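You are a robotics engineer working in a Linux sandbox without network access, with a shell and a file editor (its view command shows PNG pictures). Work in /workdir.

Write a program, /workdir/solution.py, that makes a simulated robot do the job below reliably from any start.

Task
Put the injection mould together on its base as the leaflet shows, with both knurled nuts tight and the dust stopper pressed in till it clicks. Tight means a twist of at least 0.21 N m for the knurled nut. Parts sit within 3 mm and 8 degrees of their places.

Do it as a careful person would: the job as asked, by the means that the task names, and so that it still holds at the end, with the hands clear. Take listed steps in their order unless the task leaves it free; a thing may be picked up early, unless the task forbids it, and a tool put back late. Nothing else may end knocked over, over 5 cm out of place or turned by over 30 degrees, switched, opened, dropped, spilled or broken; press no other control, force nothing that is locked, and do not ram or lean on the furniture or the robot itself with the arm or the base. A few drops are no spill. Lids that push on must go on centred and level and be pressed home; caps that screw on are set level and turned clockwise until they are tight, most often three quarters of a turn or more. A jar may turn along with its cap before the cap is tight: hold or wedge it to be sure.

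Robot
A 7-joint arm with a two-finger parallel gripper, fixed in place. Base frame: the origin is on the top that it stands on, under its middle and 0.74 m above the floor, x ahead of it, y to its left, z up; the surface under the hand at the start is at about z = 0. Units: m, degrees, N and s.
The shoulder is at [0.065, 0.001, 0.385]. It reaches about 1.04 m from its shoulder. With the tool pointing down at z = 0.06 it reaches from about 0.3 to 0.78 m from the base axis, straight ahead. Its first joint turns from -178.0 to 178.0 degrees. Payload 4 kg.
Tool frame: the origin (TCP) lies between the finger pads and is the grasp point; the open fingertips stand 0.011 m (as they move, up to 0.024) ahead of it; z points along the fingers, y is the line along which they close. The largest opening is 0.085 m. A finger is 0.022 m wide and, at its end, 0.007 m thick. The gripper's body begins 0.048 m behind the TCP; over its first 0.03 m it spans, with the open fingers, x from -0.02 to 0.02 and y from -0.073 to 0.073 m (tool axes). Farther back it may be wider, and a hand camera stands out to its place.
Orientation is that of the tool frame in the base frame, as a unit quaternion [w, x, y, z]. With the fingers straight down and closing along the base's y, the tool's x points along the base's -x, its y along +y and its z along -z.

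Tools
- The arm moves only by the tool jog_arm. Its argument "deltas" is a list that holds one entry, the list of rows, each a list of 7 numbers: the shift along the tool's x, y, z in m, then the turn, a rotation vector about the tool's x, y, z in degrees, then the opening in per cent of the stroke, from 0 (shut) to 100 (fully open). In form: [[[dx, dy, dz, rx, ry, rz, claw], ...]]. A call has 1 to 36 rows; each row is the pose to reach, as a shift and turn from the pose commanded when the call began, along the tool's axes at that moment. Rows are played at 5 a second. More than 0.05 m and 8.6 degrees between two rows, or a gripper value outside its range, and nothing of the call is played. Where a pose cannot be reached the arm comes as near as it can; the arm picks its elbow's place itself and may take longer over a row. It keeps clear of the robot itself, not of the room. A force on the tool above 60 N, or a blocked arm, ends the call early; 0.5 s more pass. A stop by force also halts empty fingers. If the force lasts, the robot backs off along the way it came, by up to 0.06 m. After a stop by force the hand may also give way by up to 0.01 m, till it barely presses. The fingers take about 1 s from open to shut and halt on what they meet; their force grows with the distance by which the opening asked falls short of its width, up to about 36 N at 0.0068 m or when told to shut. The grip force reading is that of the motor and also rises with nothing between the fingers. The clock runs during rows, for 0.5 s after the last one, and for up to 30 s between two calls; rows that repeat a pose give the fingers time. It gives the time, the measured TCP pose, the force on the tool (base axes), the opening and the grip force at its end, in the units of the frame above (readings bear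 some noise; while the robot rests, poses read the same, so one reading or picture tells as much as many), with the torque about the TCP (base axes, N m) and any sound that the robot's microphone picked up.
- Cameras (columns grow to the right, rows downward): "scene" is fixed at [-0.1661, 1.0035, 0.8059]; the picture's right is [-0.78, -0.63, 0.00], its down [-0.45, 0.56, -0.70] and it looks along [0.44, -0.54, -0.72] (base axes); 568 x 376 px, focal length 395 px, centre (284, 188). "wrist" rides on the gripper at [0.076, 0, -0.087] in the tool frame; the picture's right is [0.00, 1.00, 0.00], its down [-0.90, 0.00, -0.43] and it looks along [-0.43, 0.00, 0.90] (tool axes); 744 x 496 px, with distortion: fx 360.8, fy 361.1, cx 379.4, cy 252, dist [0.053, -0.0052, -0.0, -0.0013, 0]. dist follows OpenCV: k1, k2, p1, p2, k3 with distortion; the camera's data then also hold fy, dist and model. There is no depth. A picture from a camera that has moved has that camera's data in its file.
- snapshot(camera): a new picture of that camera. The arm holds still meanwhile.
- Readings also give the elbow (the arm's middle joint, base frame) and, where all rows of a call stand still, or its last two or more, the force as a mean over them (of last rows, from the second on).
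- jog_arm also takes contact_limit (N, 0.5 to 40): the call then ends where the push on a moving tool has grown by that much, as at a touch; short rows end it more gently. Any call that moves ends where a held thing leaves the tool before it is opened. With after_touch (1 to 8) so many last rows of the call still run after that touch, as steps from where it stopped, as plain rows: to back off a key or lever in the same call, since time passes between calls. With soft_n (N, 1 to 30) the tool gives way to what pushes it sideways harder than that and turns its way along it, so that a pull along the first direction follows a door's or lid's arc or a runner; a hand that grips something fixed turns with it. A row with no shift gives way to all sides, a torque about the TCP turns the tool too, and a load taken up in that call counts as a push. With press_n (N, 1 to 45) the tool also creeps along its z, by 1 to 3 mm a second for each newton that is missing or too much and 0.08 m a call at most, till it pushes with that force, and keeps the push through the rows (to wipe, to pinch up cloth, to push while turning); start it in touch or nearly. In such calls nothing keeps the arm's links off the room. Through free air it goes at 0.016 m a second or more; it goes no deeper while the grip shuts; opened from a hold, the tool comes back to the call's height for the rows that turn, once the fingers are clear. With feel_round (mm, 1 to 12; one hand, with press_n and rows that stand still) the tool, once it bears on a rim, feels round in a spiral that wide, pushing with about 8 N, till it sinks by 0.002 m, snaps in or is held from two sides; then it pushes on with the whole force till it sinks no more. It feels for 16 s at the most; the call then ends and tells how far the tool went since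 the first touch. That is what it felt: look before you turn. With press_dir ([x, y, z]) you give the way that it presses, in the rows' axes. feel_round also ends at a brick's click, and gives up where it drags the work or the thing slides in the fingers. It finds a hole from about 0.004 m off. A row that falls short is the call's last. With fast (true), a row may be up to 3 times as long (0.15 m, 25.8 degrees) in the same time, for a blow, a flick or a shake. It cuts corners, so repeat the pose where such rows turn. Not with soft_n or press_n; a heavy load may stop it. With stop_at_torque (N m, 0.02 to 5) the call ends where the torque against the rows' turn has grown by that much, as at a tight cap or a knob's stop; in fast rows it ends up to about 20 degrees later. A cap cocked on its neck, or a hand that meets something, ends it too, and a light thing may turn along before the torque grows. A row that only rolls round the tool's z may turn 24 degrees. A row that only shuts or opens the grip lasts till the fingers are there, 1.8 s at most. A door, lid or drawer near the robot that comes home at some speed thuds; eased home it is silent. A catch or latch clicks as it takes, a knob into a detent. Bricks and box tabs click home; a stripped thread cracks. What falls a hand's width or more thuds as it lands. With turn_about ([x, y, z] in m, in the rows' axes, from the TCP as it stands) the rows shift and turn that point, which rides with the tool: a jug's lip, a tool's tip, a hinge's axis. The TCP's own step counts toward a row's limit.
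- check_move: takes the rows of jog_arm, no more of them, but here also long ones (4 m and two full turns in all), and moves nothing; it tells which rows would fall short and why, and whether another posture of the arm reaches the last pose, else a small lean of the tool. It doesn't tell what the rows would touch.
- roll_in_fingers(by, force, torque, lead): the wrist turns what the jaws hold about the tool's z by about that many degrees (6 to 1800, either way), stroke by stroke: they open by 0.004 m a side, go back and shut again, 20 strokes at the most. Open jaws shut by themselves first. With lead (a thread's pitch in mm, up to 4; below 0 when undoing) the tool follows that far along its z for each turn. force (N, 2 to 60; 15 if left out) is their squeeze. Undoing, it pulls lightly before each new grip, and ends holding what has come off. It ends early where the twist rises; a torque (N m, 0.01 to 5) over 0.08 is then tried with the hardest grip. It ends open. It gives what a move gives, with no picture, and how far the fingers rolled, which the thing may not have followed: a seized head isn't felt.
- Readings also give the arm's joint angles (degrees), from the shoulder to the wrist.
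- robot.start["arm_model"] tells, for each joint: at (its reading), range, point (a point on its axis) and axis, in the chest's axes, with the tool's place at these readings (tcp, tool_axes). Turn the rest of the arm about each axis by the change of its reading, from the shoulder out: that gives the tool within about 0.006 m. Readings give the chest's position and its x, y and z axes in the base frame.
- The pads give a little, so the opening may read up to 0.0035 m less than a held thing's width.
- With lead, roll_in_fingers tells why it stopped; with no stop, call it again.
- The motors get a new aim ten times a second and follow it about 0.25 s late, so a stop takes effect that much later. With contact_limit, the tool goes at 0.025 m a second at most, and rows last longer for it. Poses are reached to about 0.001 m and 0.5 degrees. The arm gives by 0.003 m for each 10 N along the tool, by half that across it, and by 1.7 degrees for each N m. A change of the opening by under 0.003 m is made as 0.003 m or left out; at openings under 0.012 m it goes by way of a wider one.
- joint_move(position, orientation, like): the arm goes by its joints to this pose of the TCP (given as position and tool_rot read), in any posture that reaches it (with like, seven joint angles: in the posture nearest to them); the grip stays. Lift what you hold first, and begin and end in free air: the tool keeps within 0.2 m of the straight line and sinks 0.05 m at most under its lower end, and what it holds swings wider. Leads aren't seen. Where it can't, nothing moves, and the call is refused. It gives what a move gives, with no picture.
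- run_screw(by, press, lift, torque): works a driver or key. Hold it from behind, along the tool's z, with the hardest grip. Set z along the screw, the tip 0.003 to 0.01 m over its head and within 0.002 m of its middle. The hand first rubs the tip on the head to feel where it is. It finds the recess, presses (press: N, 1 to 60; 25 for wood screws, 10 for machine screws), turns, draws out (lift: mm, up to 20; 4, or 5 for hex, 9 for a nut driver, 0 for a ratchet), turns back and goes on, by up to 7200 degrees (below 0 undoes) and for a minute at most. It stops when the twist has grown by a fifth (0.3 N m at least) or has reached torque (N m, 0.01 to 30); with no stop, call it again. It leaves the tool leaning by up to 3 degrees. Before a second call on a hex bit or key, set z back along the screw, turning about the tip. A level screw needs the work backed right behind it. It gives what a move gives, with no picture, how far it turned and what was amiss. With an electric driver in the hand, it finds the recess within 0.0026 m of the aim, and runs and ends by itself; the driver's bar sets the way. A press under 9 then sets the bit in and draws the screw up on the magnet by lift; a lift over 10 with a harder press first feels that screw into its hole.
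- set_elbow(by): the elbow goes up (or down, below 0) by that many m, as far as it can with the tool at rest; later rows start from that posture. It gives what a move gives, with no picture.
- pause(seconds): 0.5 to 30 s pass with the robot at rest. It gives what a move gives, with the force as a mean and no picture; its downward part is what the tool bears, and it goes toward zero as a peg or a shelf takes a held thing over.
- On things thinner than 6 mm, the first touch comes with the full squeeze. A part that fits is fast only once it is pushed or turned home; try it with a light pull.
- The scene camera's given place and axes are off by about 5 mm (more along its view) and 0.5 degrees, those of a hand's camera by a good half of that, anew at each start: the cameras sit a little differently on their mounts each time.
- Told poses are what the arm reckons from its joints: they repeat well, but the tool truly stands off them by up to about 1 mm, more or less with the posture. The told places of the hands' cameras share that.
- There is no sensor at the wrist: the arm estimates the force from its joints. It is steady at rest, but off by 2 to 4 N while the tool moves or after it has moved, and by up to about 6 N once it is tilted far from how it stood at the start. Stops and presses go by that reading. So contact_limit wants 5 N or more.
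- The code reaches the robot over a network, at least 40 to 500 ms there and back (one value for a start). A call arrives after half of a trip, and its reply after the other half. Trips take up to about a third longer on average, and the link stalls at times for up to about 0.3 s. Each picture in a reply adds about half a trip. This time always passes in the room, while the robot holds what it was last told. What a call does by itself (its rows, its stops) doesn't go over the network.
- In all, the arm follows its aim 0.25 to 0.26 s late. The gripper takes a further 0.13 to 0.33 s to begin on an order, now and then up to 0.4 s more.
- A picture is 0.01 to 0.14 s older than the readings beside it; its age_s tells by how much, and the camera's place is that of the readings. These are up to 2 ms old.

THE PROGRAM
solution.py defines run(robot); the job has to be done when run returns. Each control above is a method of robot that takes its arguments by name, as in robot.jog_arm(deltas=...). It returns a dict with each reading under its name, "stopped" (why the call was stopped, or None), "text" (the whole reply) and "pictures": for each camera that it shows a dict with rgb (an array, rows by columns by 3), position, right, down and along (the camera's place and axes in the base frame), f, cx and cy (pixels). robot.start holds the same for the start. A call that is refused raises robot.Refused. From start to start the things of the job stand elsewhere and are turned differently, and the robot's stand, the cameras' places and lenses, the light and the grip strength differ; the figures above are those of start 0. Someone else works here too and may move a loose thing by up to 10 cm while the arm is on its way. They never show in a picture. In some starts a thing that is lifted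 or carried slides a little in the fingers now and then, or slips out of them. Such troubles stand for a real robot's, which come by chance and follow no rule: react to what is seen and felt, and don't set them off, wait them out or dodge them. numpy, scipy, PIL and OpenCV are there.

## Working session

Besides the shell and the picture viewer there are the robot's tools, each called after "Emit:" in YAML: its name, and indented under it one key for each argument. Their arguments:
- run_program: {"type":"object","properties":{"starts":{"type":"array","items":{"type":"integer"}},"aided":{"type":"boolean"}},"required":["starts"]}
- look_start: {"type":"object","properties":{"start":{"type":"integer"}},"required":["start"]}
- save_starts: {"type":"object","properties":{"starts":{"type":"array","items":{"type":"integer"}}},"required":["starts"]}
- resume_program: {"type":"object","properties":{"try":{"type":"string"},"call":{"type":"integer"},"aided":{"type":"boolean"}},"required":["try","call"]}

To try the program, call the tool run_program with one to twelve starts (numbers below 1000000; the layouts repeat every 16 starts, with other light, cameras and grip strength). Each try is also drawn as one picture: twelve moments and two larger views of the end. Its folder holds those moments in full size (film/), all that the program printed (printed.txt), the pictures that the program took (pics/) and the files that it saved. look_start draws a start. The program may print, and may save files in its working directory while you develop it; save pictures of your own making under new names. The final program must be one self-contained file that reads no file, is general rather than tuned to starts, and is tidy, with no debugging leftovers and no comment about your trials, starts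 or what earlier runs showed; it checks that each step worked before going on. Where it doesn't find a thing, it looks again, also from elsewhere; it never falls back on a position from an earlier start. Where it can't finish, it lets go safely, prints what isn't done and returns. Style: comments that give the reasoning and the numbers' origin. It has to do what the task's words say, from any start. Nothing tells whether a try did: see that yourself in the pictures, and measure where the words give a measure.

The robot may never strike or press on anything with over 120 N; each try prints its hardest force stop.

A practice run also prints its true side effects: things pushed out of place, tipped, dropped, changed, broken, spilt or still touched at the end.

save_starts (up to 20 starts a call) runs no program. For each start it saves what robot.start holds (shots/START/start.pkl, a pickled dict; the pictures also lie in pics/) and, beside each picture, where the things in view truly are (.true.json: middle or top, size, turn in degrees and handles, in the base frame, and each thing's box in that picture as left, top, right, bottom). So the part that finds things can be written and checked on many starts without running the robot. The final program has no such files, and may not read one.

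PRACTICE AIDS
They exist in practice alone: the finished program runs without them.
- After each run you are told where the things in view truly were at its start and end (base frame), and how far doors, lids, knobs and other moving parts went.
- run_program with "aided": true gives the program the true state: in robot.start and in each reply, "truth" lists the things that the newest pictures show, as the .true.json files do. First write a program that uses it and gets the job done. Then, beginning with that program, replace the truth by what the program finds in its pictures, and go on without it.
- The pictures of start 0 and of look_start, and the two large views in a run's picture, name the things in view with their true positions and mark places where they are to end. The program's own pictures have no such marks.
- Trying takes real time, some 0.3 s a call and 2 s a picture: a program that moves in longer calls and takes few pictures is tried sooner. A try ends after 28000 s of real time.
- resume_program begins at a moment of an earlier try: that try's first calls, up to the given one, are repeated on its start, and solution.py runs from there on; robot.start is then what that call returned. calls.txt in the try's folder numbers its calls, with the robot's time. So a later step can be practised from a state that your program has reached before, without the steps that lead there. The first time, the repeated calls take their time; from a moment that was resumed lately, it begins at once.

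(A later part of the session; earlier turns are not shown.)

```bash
            hover = plan.pick @ plan.tool @ shift(z=-HOVER) if plan else next(self.views_of(part.middle), None)
            log(' plan', desc(part), plan and (stance(plan.pick @ plan.tool), plan.width, plan.opening))  # DEV
            if hover is None or (looks and norm(hover[:3, 3] - self.arm.pose[:3, 3]) < 25):
                return part, plan
            picture = self.look_from(hover)
            self.bench.update(picture)
            show(picture, [part], self.bench.things)  # DEV
        raise Trouble(f"the {seat.kind} is not where it seemed to be")

    def hook(self, plate):
        """Turns a plate till the fingers can get across it."""
        poses = plate.kind in PLATES and plan_hook(plate, self.bench.things)
        if not poses:
            self.bench.forget(plate)
            raise Trouble(f"there is no way to take hold of the {plate.kind}")
        behind, drawn = poses
        self.travel(shift(z=HOVER) @ behind)
        self.arm.set_fingers(0)
        if self.move(behind, 4, contact_limit=10):
            self.move(drawn, 4, contact_limit=18)
            self.move(shift(*(behind - drawn)[:3, 3] / 10) @ self.arm.pose)
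        log('   hooked', self.arm.pose[:3, 3] - drawn[:3, 3])  # DEV
        self.rise(HOVER)
        self.bench.forget(plate)

    def pick(self, part, plan):
        arm = self.arm
        target = plan.pick @ plan.tool
        hover = target @ shift(z=-HOVER)

        def back_off(reason):
            arm.set_fingers(plan.opening)
            arm.go(hover)
            self.bench.forget(part)
            raise Trouble(reason)

        self.travel(hover)
        arm.set_fingers(plan.opening)
        if not (arm.go(target @ shift(z=-6), 5, contact_limit=10) and arm.go(target, 2, contact_limit=10)):
            back_off(f"something is in the way to the {part.kind}")
        # A last look: it may have been moved meanwhile.
        picture, before = arm.look(), part.pose
        if not self.bench.refit(part, picture):
            back_off(f"the {part.kind} is no longer there")
        log('   last look', round(view_of(part, picture, self.bench.things), 2), 0, round(part.merit, 2))  # DEV
        arm.set_fingers(0)
        log('   grasp', round(arm.width, 1), 'tilt', round(angle(target[:3, 2], -UP)))  # DEV
        if abs(arm.width - plan.width + 1) > 3.5:
            back_off(f"the fingers missed the {part.kind}")
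        # The fingers have centred the part and turned it square with them.
        self.held, self.span, self.grip = part, arm.width, inv(plan.tool)
        self.grip[[0, 2], 3] = (inv(arm.pose) @ part.pose @ inv(before) @ plan.pick)[[0, 2], 3]
        self.move(shift(z=20) @ arm.aim, 5)
        self.move(shift(z=30) @ arm.aim)
        self.fit_held(arm.look())

    # ----- putting it down -----

    def stand(self, goals, steepest):
        """Of the goals, that to which the held part is best brought, and the opening to let go."""
        poses = [pose for goal in goals for pose in alike(self.held.kind, goal)]
        best = best_stand(poses, inv(self.grip), self.span, self.bench.but(self.held), steepest, 2.5)
        return best and best[1:]

    def height_over(self, goal):
        return (self.arm.pose @ self.grip)[2, 3] - goal[2, 3]

    def release(self, opening):
        arm = self.arm
        arm.go(arm.pose)  # takes the load off, so that the hand does not jump as it lets go
        self.held.pose, self.held = arm.pose @ self.grip, None
        arm.set_fingers(opening)
        arm.go(arm.aim @ shift(z=-20), 7)
        arm.go(arm.aim @ shift(z=20 - HOVER))
        arm.set_fingers(STROKE)

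    def set_down(self, seat=None):
        """Stands the held part on a bare place on the table."""
        part, bench = self.held, self.bench
        for goals in itertools.chain(bench.stages(part, seat), bench.stages(part, None)):
            if stand := self.stand(goals, STEEPEST + 5):
                break
        else:
            raise Trouble(f"there is no room to put down the {part.kind}")
        goal, opening = stand
        picture = self.look_from(shift(z=30) @ goal @ inv(self.grip))
        self.fit_held(picture)
        bench.update(picture, part)
        if gap(Thing(part.kind, goal), bench.but(part)) < 15:
            raise Trouble(f"the place for the {part.kind} is taken")
        self.carry(shift(z=10) @ goal, 5, contact_limit=10)
        self.carry(shift(z=-6) @ goal, 2, contact_limit=7)
        log('   set down', round(self.height_over(goal), 1), desc(part))  # DEV
        self.release(opening)
        part.pose = shift(z=-part.lowest) @ part.pose

    def lower(self, goal, reach):
        """Lowers the held part onto its seat, to within reach of it; false if it sticks."""
        part = self.held
        lift = next(lift for lift in itertools.count(15, 3)
                    if gap(Thing(part.kind, shift(z=lift) @ goal), self.bench.mould) > 7)
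        self.travel(shift(z=lift + 15) @ goal @ inv(self.grip))
        for height in (lift, lift - 3):
            picture = self.arm.look()
            self.fit_held(picture)
            seat = self.bench.mould_shift(picture) @ goal
            show(picture, [joined(self.bench.mould)], [part])  # DEV
            self.carry(shift(z=height) @ seat, 5)
        SLIP(self, None)  # DEV
        self.carry(shift(z=-3) @ seat, 2.5, contact_limit=10)
        log('   down', (self.arm.pose @ self.grip)[:3, 3] - seat[:3, 3], bool(self.arm.reply["stopped"]))  # DEV
        # The holes leave 0.4 mm of play, about what the camera can tell: a rim is left by feel.
        before = np.inf
        while reach < self.height_over(goal) < before - 1.5:
            before = self.height_over(goal)
            self.arm.press(12, feel_round=3)
            self.check_hold()
            log('   felt', (self.arm.pose @ self.grip)[:3, 3] - seat[:3, 3], str(self.arm.reply["stopped"])[18:70])  # DEV
            if norm((part.pose - seat)[:2, 3]) > 5:  # it has slid off, not in
                break
        if -3 < self.height_over(goal) < reach and norm((part.pose - seat)[:2, 3]) < 5:
            return True
        self.move(shift(z=lift + 5 - self.height_over(goal)) @ self.arm.pose, 4)
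        return False

    def start_nut(self, goal):
        """Turns the nut clockwise under a light push, and tries by a pull if the thread has taken."""
        arm = self.arm
        axis = shift(*self.held.middle)
        turned = np.clip(arm.reply["joint angles"][6] + 130, 30, 120)  # well short of the joint's end
        arm.press(8, [axis @ turn(z=-part) @ inv(axis) @ arm.aim for part in np.linspace(0, turned, 20)])
        self.check_hold()
        before = self.height_over(goal)
        self.move(shift(z=9) @ arm.pose, 1, contact_limit=6)
        log('   started', round(before, 1), round(self.height_over(goal), 1))  # DEV
        return self.height_over(goal) < before + 3

    def fit_in(self, seat):
        """Brings the held part onto its seat; false if that does not work out with this grip."""
        part = self.held
        for _ in range(3):
            stand = self.stand([seat.pose], steepest_for(part.kind) + 6)
            if not stand:
                break
            goal, opening = stand
            if self.lower(goal, ENTERED.get(part.kind, HOME)) and (part.kind != "nut" or self.start_nut(goal)):
                self.release(opening)
                self.inspect(part, seat)
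                return True
        return False

    def inspect(self, part, seat):
        """Believes a part to be on its seat only if a picture shows it there."""
        self.bench.forget(part)
        picture = self.arm.look()
        moved = self.bench.mould_shift(picture)
        part.pose = moved @ shift(z=max(part.pose[2, 3] - seat.pose[2, 3], 0)) @ seat.pose
        if judge(part, [picture], self.bench.things, IN_HOLE) > 0.35:
            self.bench.things.append(part)
        show(picture, [part], self.bench.things)  # DEV
        part.pose = inv(moved) @ part.pose
        log('   seated', round(part.merit, 2), round(view_of(part, picture, self.bench.things), 2), (inv(seat.pose) @ part.pose)[:3, 3])  # DEV

    # ----- making it fast -----

    def upright_over(self, seat, height, opening):
        """The tool pose with the fingertips so high over a seat, and the camera away from the robot."""
        x, y, _ = seat.pose[:3, 3] - SHOULDER
        return (shift(*seat.pose[:3, 3]) @ turn(z=np.degrees(np.arctan2(y, x)))
                @ shift(z=height + fingertip(opening)) @ DOWN)

    def tighten(self, nut, seat):
        """Runs a nut down its M6 thread, and twists it well over the 0.21 N m that are asked."""
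        arm = self.arm
        lowest = self.upright_over(seat, 5, 30)
        tool = shift(z=nut.pose[2, 3] - seat.pose[2, 3]) @ lowest
        self.travel(shift(z=40) @ tool)
        arm.set_fingers(42)
        if not arm.go(tool, 4, contact_limit=10):
            raise Trouble("something is in the way to the nut")
        for _ in range(6):  # a call makes two to three turns, and seven are needed
            if arm.pose[2, 3] < lowest[2, 3]:  # the tool follows the thread even if the nut lags
                arm.go(shift(z=lowest[2, 3] + 1 - arm.pose[2, 3]) @ arm.pose)
            stop = arm.roll(1800, 0.25)
            log('   rolled', round(arm.pose[2, 3] - lowest[2, 3], 1), arm.reply["text"].split('fingers rolled')[1].replace('\n', ' '))  # DEV
            if stop:
                break
        if "twist" in stop:
            # A margin for the reading's error. Weak fingers slip here, which does no harm.
            arm.roll(30, 0.35)
            log('   rolled', round(arm.pose[2, 3] - lowest[2, 3], 1), arm.reply["text"].split('fingers rolled')[1].replace('\n', ' '))  # DEV
            nut.pose = seat.pose
        arm.go(shift(z=HOVER) @ arm.aim, 10)
        return "twist" in stop

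    def press_home(self, stopper, seat):
        """Presses the stopper with the shut fingertips, with the 45 N that a push fit takes at most."""
        arm = self.arm
        tool = self.upright_over(seat, stopper.shape.high[2], 0)
        self.travel(shift(z=40) @ tool)
        arm.set_fingers(0)
        arm.go(shift(z=10) @ tool, 10)
        arm.go(shift(z=-2) @ tool, 2, contact_limit=8)
        clicked = bool(arm.reply.get("heard"))
        arm.press(45, [arm.aim] * 20)
        clicked |= bool(arm.reply.get("heard"))
        log('   pressed', clicked, round(arm.pose[2, 3] - tool[2, 3], 1), arm.reply["ft_force"])  # DEV
        arm.go(shift(z=HOVER + 15) @ arm.pose, 5)
        stopper.pose = seat.pose
        return clicked

    # ----- the steps -----

    def on_seat(self, seat, reach):
        for part in self.bench.loose(seat.kind):
            off = part.middle - seat.middle
            if norm(off[:2]) < 2.5 and abs(off[2]) < reach and abs(wrap(part.lean, 180)) < 5:
                return part
        return None

    def advance(self, seat, fast):
        """Does the next thing that the step needs; tells whether the part is now made fast."""
        bench, kind = self.bench, seat.kind
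        if self.held:
            if self.held.kind != kind or not self.fit_in(seat):
                self.set_down(self.held.kind == kind and seat)
        elif part := self.on_seat(seat, ENTERED.get(kind, 0) + 1):
            fast = self.tighten(part, seat) if kind == "nut" else self.press_home(part, seat)
            self.arm.set_fingers(STROKE)
            self.inspect(part, seat)
        elif not bench.loose(kind) or (kind in bench.last_seen and lacking(kind, bench.things)):
            self.search(seat)
        else:
            part, plan = self.approach(seat)
            if plan:
                self.pick(part, plan)
            else:
                self.hook(part)
        return fast

    def do_step(self, seat):
        fast, troubles = seat.kind not in ENTERED, 0
        for _ in range(30):
            if not self.held and fast and (part := self.on_seat(seat, HOME)):
                part.pose = seat.pose
                self.bench.mould.append(part)
                return
            try:
                fast = self.advance(seat, fast)
            except (Trouble, self.robot.Refused) as trouble:
                print(f"Trying again: {trouble}.")
                log('!! trouble', trouble, self.arm.pose[:3, 3], self.arm.reply["time"])  # DEV
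                troubles += 1
                if troubles > 6:
                    break
                self.arm.go(shift(z=60 * (self.arm.pose[2, 3] < 250)) @ self.arm.pose, 10)
        raise Trouble(f"the {seat.kind} could not be put in")

    def run(self):
        if not self.bench.mould:
            self.take_stock()
        for kind, place in STEPS[len(self.bench.mould) - 1:]:
            save_state(self)  # DEV
            log('=====', kind, place)  # DEV
            self.do_step(Thing(kind, self.bench.mould[0].pose @ shift(*place)))
        self.rise(80)


def run(robot):
    job = Job(robot)
    load_state(job)  # DEV
    job.run()
EOF
python - <<'EOF'
s=open('/workdir/src/g_arm.py').read()
a=s.index("    def press(self"); b=s.index("    def set_fingers")
s=s[:a]+'''    def press(self, force, poses=None, **options):
        """Presses straight down, however the tool leans."""
        down = (self.aim[:3, :3].T @ -UP).tolist()
        rows = self.rows(poses or [self.aim] * 10)
        self.restart(self.robot.jog_arm(deltas=rows, press_n=force, press_dir=down, **options))

    def roll(self, by, torque):
        """Turns a nut clockwise, following a pitch of 1 mm; tells why it stopped, if it did."""
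        self.restart(self.robot.roll_in_fingers(by=by, force=30, torque=torque, lead=1.0))
        self.opening = self.width
        return self.reply["stopped"] or ""

'''+s[b:]
open('/workdir/src/g_arm.py','w').write(s)
s=open('/workdir/dev/hooks.py').read()
a=s.index("def save_state")
s=s[:a]+'''def save_state(job):
    b=job.bench; T=b.things
    pickle.dump(([(t.kind,t.pose,t.merit) for t in T],[T.index(t) for t in b.mould],{},job.arm.mount.error,job.arm.mount.table,job.arm.reply['time'],[(p.told,p.focal,p.centre,p.lens,p.tool,np.packbits(p.coloured('table')[::4,::4])) for p in b.pictures]),open(f'state{len(b.mould)-1:02d}.pkl','wb'))
def load_state(job,state=None):
    if state or STATE:
        b=job.bench
        L,m,r,job.arm.mount.error,job.arm.mount.table,_,*PP=pickle.loads(state or STATE)
        b.things=[Thing(k,p) for k,p,_ in L]
        for t,l in zip(b.things,L): t.merit=l[2]
        b.mould=[b.things[i] for i in m]
        for told,f,c,lens,tool,m in (PP[0] if PP else []):
            p=Picture(dict(rgb=np.zeros((496,744,3)),position=told[:3,3]/1000,right=told[:3,0],down=told[:3,1],along=told[:3,2],f=f[0],fy=f[1],cx=c[0],cy=c[1],dist=lens),job.arm.mount,tool)
            p.masks['table']=np.unpackbits(m)[:124*186].reshape(124,186).repeat(4,0).repeat(4,1)>0; b.pictures.append(p)
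def SLIP(job,poses): return poses
def SEARCHED(job,seat,spot):
    b=job.bench; log('   search',seat.kind,spot.round(),'pictures to',_N[0],[(t['centre'],t['yaw'],t['tilt']) for t in _TRUTH if seat.kind in t['name'].split()[-2:] and ('plate' in t['name'])==(seat.kind in PLATES)])
    pickle.dump(([(t.kind,t.pose,t.merit) for t in b.things],len(b.mould),[b.things.index(t) for t in b.mould],seat.kind,seat.pose,spot,_N[0],list(_TRUTH)),open(f'search{_N[0]:03d}.pkl','wb'))
_TRUTH=[]
'''
open('/workdir/dev/hooks.py','w').write(s)
EOF
cat > dev/m9.py <<'EOF'
exec(open('/workdir/dev/eng.py').read())
if os.environ.get('V'):
    def DBG(t,*a): print('      ',desc(t),np.round(a,2))
def log(*a): pass
for run in sys.argv[1:]:
    s=int(run.split('start')[1]); t0=time.time(); M=Mount(); P=[rp(run,n,M) for n in range(1,11)]
    if os.path.exists(f'shots/{s}/start.pkl'): S=Picture(pickle.load(open(f'shots/{s}/start.pkl','rb'))['pictures']['scene'])
    else:
        d=json.load(open(f'data/{run}/scene.json')); d['rgb']=cv2.imread(f'data/{run}/scene.png')[:,:,::-1]; S=Picture(d)
    b=Bench(); b.set_leaflet(S); b.take_stock(S,P)
    print(run,round(time.time()-t0),'s',{k:n for k,m in COUNTS.items() if (n:=len(b.known(k)))!=m},'pins',[round(float(t.merit),2) for t in b.known('pin')],[desc(t) for t in b.things if t.kind in COLOUR_OF and t.kind!='pin' and (t.merit<0.55 or t.lean>5)])
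EOF
cat >> dev/keep.sh <<'EOF'
for r in "$@"; do cp -n /workdir/runs/$r/pics/000_scene.png /workdir/data/$r/scene.png; cp -n /workdir/runs/$r/pics/000_scene.json /workdir/data/$r/scene.json; done
EOF
OMP_NUM_THREADS=1 python dev/m9.py 017_start{0,1,2,4} > /tmp/o1 2>&1 & OMP_NUM_THREADS=1 python dev/m9.py 017_start{5,6} 015_start{3,7}; wait; cat /tmp/o1
```

```text
017_start5 9 s {} pins [0.64, 0.64, 0.63, 0.55] []
017_start6 10 s {} pins [0.6, 0.55, 0.53, 0.5] []
015_start3 14 s {} pins [0.75, 0.6, 0.54, 0.47] []
015_start7 7 s {} pins [0.57, 0.54, 0.54, 0.54] []
017_start0 9 s {} pins [0.64, 0.6, 0.58, 0.57] ['stopper    206.2  297.7   9.9 yaw    63 tilt   90 m 0.59']
017_start1 7 s {} pins [0.62, 0.6, 0.55, 0.47] []
017_start2 10 s {} pins [0.58, 0.58, 0.56, 0.56] ['stopper    373.6   33.5  10.2 yaw  -180 tilt  179 m 0.67']
017_start4 12 s {'pin': 3} pins [0.53, 0.48, 0.46] []
```

```bash
cd /workdir && ls && wc -l src/*.py && ls dev && ls runs | tail -5
```

```text
data
dev
pics
runs
shots
solution.py
src
start0
   58 src/a_geom.py
  135 src/b_shape.py
   65 src/c_parts.py
   28 src/d_hand.py
  209 src/e_fit.py
  174 src/f_find.py
  164 src/g_arm.py
  142 src/h_plan.py
  152 src/i_bench.py
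  453 src/j_job.py
 1580 total
build.py
cal0.pkl
cal9.pkl
crop.py
e1.py
e2.py
e3.py
e4.py
e5.py
eng.py
hooks.py
keep.sh
l.sh
lib0.py
m1.py
m2.py
m3.py
m4.py
m5.py
m6.py
m7.py
m8.py
m9.py
mont.py
rect.py
s.py
src_old
v.py
w0.pkl
w1.pkl
w13.pkl
w15.pkl
w6.pkl
w7.pkl
w8.pkl
w9.pkl
x1.py
x2.py
x3.py
017_start1
017_start2
017_start4
017_start5
017_start6
```

```bash
cd /workdir && cat src/j_job.py
```

```text
# ---------------------------------------------------------------------------------------------
# The job.
# ---------------------------------------------------------------------------------------------
# The leaflet's steps: each part with its seat in the base's frame.
STEPS = ([("spacer", (x, 0, 20)) for x in POSTS] + [("ejector", (0, 0, 20))]
         + [("pin", (x, y, 26)) for x, y in PINS] + [("retainer", (0, 0, 32))]
         + [("spring", (x, 0, 42)) for x in GUIDES] + [("core", (0, 0, 72))]
         + [("insert", (x, 0, 82)) for x in POCKETS] + [("cavity", (0, 0, 92))]
         + [("nut", (x, 0, 110)) for x in POSTS]
         + [("bush", (0, 0, 92)), ("ring", (0, 0, 110)), ("stopper", (0, 0, 118))])
HOME = 2.7  # a part is home within so much of its seat; the task allows 3
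# A nut slips 3 mm over its stud and meets the thread 7 mm above its seat; the stopper meets its
# catch 2 mm above its own. Up to these heights they are in, but still loose.
ENTERED = {"nut": 8.7, "stopper": 4.5}


class Job:
    def __init__(self, robot):
        self.robot, self.arm, self.bench = robot, Arm(robot), Bench()
        self.held, self.grip = None, None  # the part in the fingers, and its pose in the tool's frame
        self.span = 0.0                    # the opening at which it is held

    # ----- moving about -----

    def room(self, pose):
        """The free space round the hand and what it holds, with the tool at this pose. A strip
        40 mm high over the table is kept free for what has not been seen."""
        movers = [hand_at(pose, self.arm.width)]
        if self.held:
            movers.append(Thing(self.held.kind, pose @ self.grip))
        return min(min(gap(mover, self.bench.but(self.held), 15), mover.lowest - 40) for mover in movers)

    def cross(self, goal):
        """Up as far as is needed to clear everything, across, and down to the goal."""
        self.arm.raise_elbow()
        start, end = self.arm.stance, stance(goal)
        if norm((inv(self.arm.pose) @ goal)[:3, 3]) < 12 and abs(start[5] - end[5]) < 10:
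            poses = straight(self.arm.aim, goal)
        else:
            for height in np.arange(min(start[2], end[2]), 480, 15):
                up, over = start.copy(), end.copy()
                up[2], over[2] = max(start[2], height), max(end[2], height)
                across = sweep(up, over)
                if all(self.room(pose) > 12 for pose in [pose_of(up), *across]):
                    break
            poses = sweep(start, up) * int(up[2] > start[2]) + across + sweep(over, end) * int(over[2] > end[2])
        poses = SLIP(self, poses)  # DEV
        arrived = self.arm.play(poses)
        self.check_hold()
        self.arm.raise_elbow()
        return arrived

    def travel(self, goal):
        if self.cross(goal) and not self.arm.tangled:
            return
        log('   untangle', self.arm.reply["joint angles"], self.arm.reply["stopped"])  # DEV
        self.cross(pose_of(REST + (0, self.arm.stance[1], 0, 0, 0, 0)))
        self.arm.untangle()
        self.check_hold()
        # Leaning sideways is left to the last: it is what swings the wrist round.
        over = pose_of(stance(goal) * (1, 1, 1, 0, 1, 1) + (0, 0, 100, 0, 0, 0))
        if reachable(over) and self.room(over) > 12:
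            self.cross(over)
        if not self.cross(goal):
            raise Trouble("the arm did not get there")

    def move(self, pose, step=ROW_MM, **options):
        arrived = self.arm.go(pose, step, **options)
        self.check_hold()
        return arrived

    def carry(self, pose, step=ROW_MM, **options):
        """Moves the held part straight to a pose."""
        return self.move(pose @ inv(self.grip), step, **options)

    def rise(self, by):
        if self.arm.pose[2, 3] < 280:
            self.move(shift(z=by) @ self.arm.pose, 10)

    def check_hold(self):
        if not self.held:
            return
        self.held.pose = self.arm.pose @ self.grip
        if self.arm.reply["stopped"]:
            self.arm.set_fingers(0)
        if self.arm.width < self.span - 3:
            part, self.held = self.held, None
            self.bench.forget(part)
            raise Trouble(f"the {part.kind} slipped from the fingers")

    # ----- looking -----

    def look_from(self, view):
        self.travel(view)
        return self.arm.look()

    def survey(self):
        """Two arcs of views over the part of the table that the scene camera faces."""
        scene = Picture(self.robot.start["pictures"]["scene"])
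        x, y, _ = scene.on_level(scene.centre)[0] - SHOULDER
        bearing = np.degrees(np.arctan2(y, x))
        arcs = [[(reach, np.clip(bearing + off, -100, 100), height, 0, swing, 0) for off in offs]
                for reach, height, swing, offs in ((280, 310, -10, (-70, -35, 0, 35, 70)),
                                                   (385, 340, -35, (56, 28, 0, -28, -56)))]
        if self.arm.stance[1] > bearing:
            arcs = [arc[::-1] for arc in arcs]
        return [pose_of(view) for view in arcs[0] + arcs[1]]

    def views_of(self, spot):
        """Tool poses that look at a spot from three sides."""
        bearing = np.degrees(np.arctan2(spot[1], spot[0] - SHOULDER[0]))
        for twist in (0, 110, -110):
            for swing in (0, -15, 15, -30, 30, -45):
                view = shift(*spot) @ turn(z=bearing) @ turn(y=swing) @ turn(z=twist) @ DOWN @ shift(z=-190)
                if reachable(view) and self.room(view) > 12:
                    yield view
                    break

    def take_stock(self):
        bench, scene = self.bench, Picture(self.robot.start["pictures"]["scene"])
        bench.set_leaflet(scene)
        bench.take_stock(scene, [self.look_from(view) for view in self.survey()])
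        log_things(bench.things)  # DEV
        base = max(bench.known("base"), key=lambda thing: thing.merit)
        bench.mould = [base]
        views = [base.pose @ turn(z=yaw) @ shift(-20, 0, 190) @ DOWN for yaw in (0, 90, 180, 270)]
        views = sorted(filter(reachable, views), key=lambda view: stance(view)[5])
        bench.calibrate([self.look_from(view) for view in views])

    def search(self, seat):
        """Looks for a part where it went missing, and then all over the table."""
        bench, kind, pictures = self.bench, seat.kind, []
        self.arm.set_fingers(STROKE)
        if kind in bench.last_seen:
            spot = bench.last_seen.pop(kind)
            pictures = [self.look_from(view) for view in self.views_of(spot * (1, 1, 0.4))]
            SEARCHED(self, seat, spot)  # DEV
            for picture in pictures:
                bench.update(picture)
                picture.guesses.clear()
            bench.take_in(pictures, seat=seat)
        if lacking(kind, bench.things):
            pictures += [self.look_from(view) for view in self.survey()]
            bench.take_in(pictures, (0.5, 0.4, 0.3), seat)
        log('   searched', [desc(thing) for thing in bench.loose(kind)])  # DEV
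        if not bench.loose(kind):
            raise Trouble(f"there is no {kind} in sight")

    def fit_held(self, picture):
        """Finds the part in the fingers. Between the flat pads it can only slide and swivel."""
        tool, others = self.arm.pose, self.bench.but(self.held)

        def fitted(grip, play):
            part = Thing(self.held.kind, tool @ grip)
            return fit([part], [picture], play, others, axes=tool[:3, :3])[0], inv(tool) @ part.pose

        before = self.grip
        quality, self.grip = fitted(before, (1.5, 0.5, 0.4, 0.3, 1.5, 0.5))
        if quality < 0.5:
            log('   held poor', round(quality, 2))  # DEV
            pinch = shift(z=fingertip(self.span) - 5)
            for x, z, swivel in itertools.product(range(-12, 13, 4), (0, 5), range(-20, 21, 10)):
                guess = fitted(shift(x, 0, z) @ pinch @ turn(y=swivel) @ inv(pinch) @ before, (3, 0.5, 2, 0.3, 5, 0.5))
                if guess[0] > quality + 0.02:
                    quality, self.grip = guess
        self.held.pose = tool @ self.grip
        log('   held', round(quality, 2), self.grip[:3, 3], 'moved', self.grip[:3, 3] - before[:3, 3], turn_of(self.grip @ inv(before)))  # DEV
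        show(picture, [self.held], self.bench.things)  # DEV
        return quality

    # ----- taking a part -----

    def approach(self, seat):
        """Goes over the next part, and plans anew till a close look has changed nothing."""
        self.arm.set_fingers(STROKE)
        for looks in range(6):
            if not self.bench.loose(seat.kind):
                break
            part, plan = self.bench.plan(seat, self.arm.pose[:3, 3])
            hover = plan.pick @ plan.tool @ shift(z=-HOVER) if plan else next(self.views_of(part.middle), None)
            log(' plan', desc(part), plan and (stance(plan.pick @ plan.tool), plan.width, plan.opening))  # DEV
            if hover is None or (looks and norm(hover[:3, 3] - self.arm.pose[:3, 3]) < 25):
                return part, plan
            picture = self.look_from(hover)
            self.bench.update(picture)
            show(picture, [part], self.bench.things)  # DEV
        raise Trouble(f"the {seat.kind} is not where it seemed to be")

    def hook(self, plate):
        """Turns a plate till the fingers can get across it."""
        poses = plate.kind in PLATES and plan_hook(plate, self.bench.things)
        if not poses:
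            self.bench.forget(plate)
            raise Trouble(f"there is no way to take hold of the {plate.kind}")
        behind, drawn = poses
        self.travel(shift(z=HOVER) @ behind)
        self.arm.set_fingers(0)
        if self.move(behind, 4, contact_limit=10):
            self.move(drawn, 4, contact_limit=18)
            self.move(shift(*(behind - drawn)[:3, 3] / 10) @ self.arm.pose)
        log('   hooked', self.arm.pose[:3, 3] - drawn[:3, 3])  # DEV
        self.rise(HOVER)
        self.bench.forget(plate)

    def pick(self, part, plan):
        arm = self.arm
        target = plan.pick @ plan.tool
        hover = target @ shift(z=-HOVER)

        def back_off(reason):
            arm.set_fingers(plan.opening)
            arm.go(hover)
            self.bench.forget(part)
            raise Trouble(reason)

        self.travel(hover)
        arm.set_fingers(plan.opening)
        if not (arm.go(target @ shift(z=-6), 5, contact_limit=10) and arm.go(target, 2, contact_limit=10)):
            back_off(f"something is in the way to the {part.kind}")
        # A last look: it may have been moved meanwhile.
        picture, before = arm.look(), part.pose
        if not self.bench.refit(part, picture):
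            back_off(f"the {part.kind} is no longer there")
        log('   last look', round(view_of(part, picture, self.bench.things), 2), 0, round(part.merit, 2))  # DEV
        arm.set_fingers(0)
        log('   grasp', round(arm.width, 1), 'tilt', round(angle(target[:3, 2], -UP)))  # DEV
        if abs(arm.width - plan.width + 1) > 3.5:
            back_off(f"the fingers missed the {part.kind}")
        # The fingers have centred the part and turned it square with them.
        self.held, self.span, self.grip = part, arm.width, inv(plan.tool)
        self.grip[[0, 2], 3] = (inv(arm.pose) @ part.pose @ inv(before) @ plan.pick)[[0, 2], 3]
        self.move(shift(z=20) @ arm.aim, 5)
        self.move(shift(z=30) @ arm.aim)
        self.fit_held(arm.look())

    # ----- putting it down -----

    def stand(self, goals, steepest):
        """Of the goals, that to which the held part is best brought, and the opening to let go."""
        poses = [pose for goal in goals for pose in alike(self.held.kind, goal)]
        best = best_stand(poses, inv(self.grip), self.span, self.bench.but(self.held), steepest, 2.5)
        return best and best[1:]

    def height_over(self, goal):
        return (self.arm.pose @ self.grip)[2, 3] - goal[2, 3]

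    def release(self, opening):
        arm = self.arm
        arm.go(arm.pose)  # takes the load off, so that the hand does not jump as it lets go
        self.held.pose, self.held = arm.pose @ self.grip, None
        arm.set_fingers(opening)
        arm.go(arm.aim @ shift(z=-20), 7)
        arm.go(arm.aim @ shift(z=20 - HOVER))
        arm.set_fingers(STROKE)

    def set_down(self, seat=None):
        """Stands the held part on a bare place on the table."""
        part, bench = self.held, self.bench
        for goals in itertools.chain(bench.stages(part, seat), bench.stages(part, None)):
            if stand := self.stand(goals, STEEPEST + 5):
                break
        else:
            raise Trouble(f"there is no room to put down the {part.kind}")
        goal, opening = stand
        picture = self.look_from(shift(z=30) @ goal @ inv(self.grip))
        self.fit_held(picture)
        bench.update(picture, part)
        if gap(Thing(part.kind, goal), bench.but(part)) < 15:
            raise Trouble(f"the place for the {part.kind} is taken")
        self.carry(shift(z=10) @ goal, 5, contact_limit=10)
        self.carry(shift(z=-6) @ goal, 2, contact_limit=7)
        log('   set down', round(self.height_over(goal), 1), desc(part))  # DEV
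        self.release(opening)
        part.pose = shift(z=-part.lowest) @ part.pose

    def lower(self, goal, reach):
        """Lowers the held part onto its seat, to within reach of it; false if it sticks."""
        part = self.held
        lift = next(lift for lift in itertools.count(15, 3)
                    if gap(Thing(part.kind, shift(z=lift) @ goal), self.bench.mould) > 7)
        self.travel(shift(z=lift + 15) @ goal @ inv(self.grip))
        for height in (lift, lift - 3):
            picture = self.arm.look()
            self.fit_held(picture)
            seat = self.bench.mould_shift(picture) @ goal
            show(picture, [joined(self.bench.mould)], [part])  # DEV
            self.carry(shift(z=height) @ seat, 5)
        SLIP(self, None)  # DEV
        self.carry(shift(z=-3) @ seat, 2.5, contact_limit=10)
        log('   down', (self.arm.pose @ self.grip)[:3, 3] - seat[:3, 3], bool(self.arm.reply["stopped"]))  # DEV
        # The holes leave 0.4 mm of play, about what the camera can tell: a rim is left by feel.
        before = np.inf
        while reach < self.height_over(goal) < before - 1.5:
            before = self.height_over(goal)
            self.arm.press(12, feel_round=3)
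            self.check_hold()
            log('   felt', (self.arm.pose @ self.grip)[:3, 3] - seat[:3, 3], str(self.arm.reply["stopped"])[18:70])  # DEV
            if norm((part.pose - seat)[:2, 3]) > 5:  # it has slid off, not in
                break
        if -3 < self.height_over(goal) < reach and norm((part.pose - seat)[:2, 3]) < 5:
            return True
        self.move(shift(z=lift + 5 - self.height_over(goal)) @ self.arm.pose, 4)
        return False

    def start_nut(self, goal):
        """Turns the nut clockwise under a light push, and tries by a pull if the thread has taken."""
        arm = self.arm
        axis = shift(*self.held.middle)
        turned = np.clip(arm.reply["joint angles"][6] + 130, 30, 120)  # well short of the joint's end
        arm.press(8, [axis @ turn(z=-part) @ inv(axis) @ arm.aim for part in np.linspace(0, turned, 20)])
        self.check_hold()
        before = self.height_over(goal)
        self.move(shift(z=9) @ arm.pose, 1, contact_limit=6)
        log('   started', round(before, 1), round(self.height_over(goal), 1))  # DEV
        return self.height_over(goal) < before + 3

    def fit_in(self, seat):
        """Brings the held part onto its seat; false if that does not work out with this grip."""
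        part = self.held
        for _ in range(3):
            stand = self.stand([seat.pose], steepest_for(part.kind) + 6)
            if not stand:
                break
            goal, opening = stand
            if self.lower(goal, ENTERED.get(part.kind, HOME)) and (part.kind != "nut" or self.start_nut(goal)):
                self.release(opening)
                self.inspect(part, seat)
                return True
        return False

    def inspect(self, part, seat):
        """Believes a part to be on its seat only if a picture shows it there."""
        self.bench.forget(part)
        picture = self.arm.look()
        moved = self.bench.mould_shift(picture)
        part.pose = moved @ shift(z=max(part.pose[2, 3] - seat.pose[2, 3], 0)) @ seat.pose
        if judge(part, [picture], self.bench.things, IN_HOLE) > 0.35:
            self.bench.things.append(part)
        show(picture, [part], self.bench.things)  # DEV
        part.pose = inv(moved) @ part.pose
        log('   seated', round(part.merit, 2), round(view_of(part, picture, self.bench.things), 2), (inv(seat.pose) @ part.pose)[:3, 3])  # DEV

    # ----- making it fast -----

    def upright_over(self, seat, height, opening):
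        """The tool pose with the fingertips so high over a seat, and the camera away from the robot."""
        x, y, _ = seat.pose[:3, 3] - SHOULDER
        return (shift(*seat.pose[:3, 3]) @ turn(z=np.degrees(np.arctan2(y, x)))
                @ shift(z=height + fingertip(opening)) @ DOWN)

    def tighten(self, nut, seat):
        """Runs a nut down its M6 thread, and twists it well over the 0.21 N m that are asked."""
        arm = self.arm
        lowest = self.upright_over(seat, 5, 30)
        tool = shift(z=nut.pose[2, 3] - seat.pose[2, 3]) @ lowest
        self.travel(shift(z=40) @ tool)
        arm.set_fingers(42)
        if not arm.go(tool, 4, contact_limit=10):
            raise Trouble("something is in the way to the nut")
        for _ in range(6):  # a call makes two to three turns, and seven are needed
            if arm.pose[2, 3] < lowest[2, 3]:  # the tool follows the thread even if the nut lags
                arm.go(shift(z=lowest[2, 3] + 1 - arm.pose[2, 3]) @ arm.pose)
            stop = arm.roll(1800, 0.25)
            log('   rolled', round(arm.pose[2, 3] - lowest[2, 3], 1), arm.reply["text"].split('fingers rolled')[1].replace('\n', ' '))  # DEV
            if stop:
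                break
        if "twist" in stop:
            # A margin for the reading's error. Weak fingers slip here, which does no harm.
            arm.roll(30, 0.35)
            log('   rolled', round(arm.pose[2, 3] - lowest[2, 3], 1), arm.reply["text"].split('fingers rolled')[1].replace('\n', ' '))  # DEV
            nut.pose = seat.pose
        arm.go(shift(z=HOVER) @ arm.aim, 10)
        return "twist" in stop

    def press_home(self, stopper, seat):
        """Presses the stopper with the shut fingertips, with the 45 N that a push fit takes at most."""
        arm = self.arm
        tool = self.upright_over(seat, stopper.shape.high[2], 0)
        self.travel(shift(z=40) @ tool)
        arm.set_fingers(0)
        arm.go(shift(z=10) @ tool, 10)
        arm.go(shift(z=-2) @ tool, 2, contact_limit=8)
        clicked = bool(arm.reply.get("heard"))
        arm.press(45, [arm.aim] * 20)
        clicked |= bool(arm.reply.get("heard"))
        log('   pressed', clicked, round(arm.pose[2, 3] - tool[2, 3], 1), arm.reply["ft_force"])  # DEV
        arm.go(shift(z=HOVER + 15) @ arm.pose, 5)
        stopper.pose = seat.pose
        return clicked

    # ----- the steps -----

    def on_seat(self, seat, reach):
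        for part in self.bench.loose(seat.kind):
            off = part.middle - seat.middle
            if norm(off[:2]) < 2.5 and abs(off[2]) < reach and abs(wrap(part.lean, 180)) < 5:
                return part
        return None

    def advance(self, seat, fast):
        """Does the next thing that the step needs; tells whether the part is now made fast."""
        bench, kind = self.bench, seat.kind
        if self.held:
            if self.held.kind != kind or not self.fit_in(seat):
                self.set_down(self.held.kind == kind and seat)
        elif part := self.on_seat(seat, ENTERED.get(kind, 0) + 1):
            fast = self.tighten(part, seat) if kind == "nut" else self.press_home(part, seat)
            self.arm.set_fingers(STROKE)
            self.inspect(part, seat)
        elif not bench.loose(kind) or (kind in bench.last_seen and lacking(kind, bench.things)):
            self.search(seat)
        else:
            part, plan = self.approach(seat)
            if plan:
                self.pick(part, plan)
            else:
                self.hook(part)
        return fast

    def do_step(self, seat):
        fast, troubles = seat.kind not in ENTERED, 0
        for _ in range(30):
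            if not self.held and fast and (part := self.on_seat(seat, HOME)):
                part.pose = seat.pose
                self.bench.mould.append(part)
                return
            try:
                fast = self.advance(seat, fast)
            except (Trouble, self.robot.Refused) as trouble:
                print(f"Trying again: {trouble}.")
                log('!! trouble', trouble, self.arm.pose[:3, 3], self.arm.reply["time"])  # DEV
                troubles += 1
                if troubles > 6:
                    break
                self.arm.go(shift(z=60 * (self.arm.pose[2, 3] < 250)) @ self.arm.pose, 10)
        raise Trouble(f"the {seat.kind} could not be put in")

    def run(self):
        if not self.bench.mould:
            self.take_stock()
        for kind, place in STEPS[len(self.bench.mould) - 1:]:
            save_state(self)  # DEV
            log('=====', kind, place)  # DEV
            self.do_step(Thing(kind, self.bench.mould[0].pose @ shift(*place)))
        self.rise(80)


def run(robot):
    job = Job(robot)
    load_state(job)  # DEV
    job.run()
```

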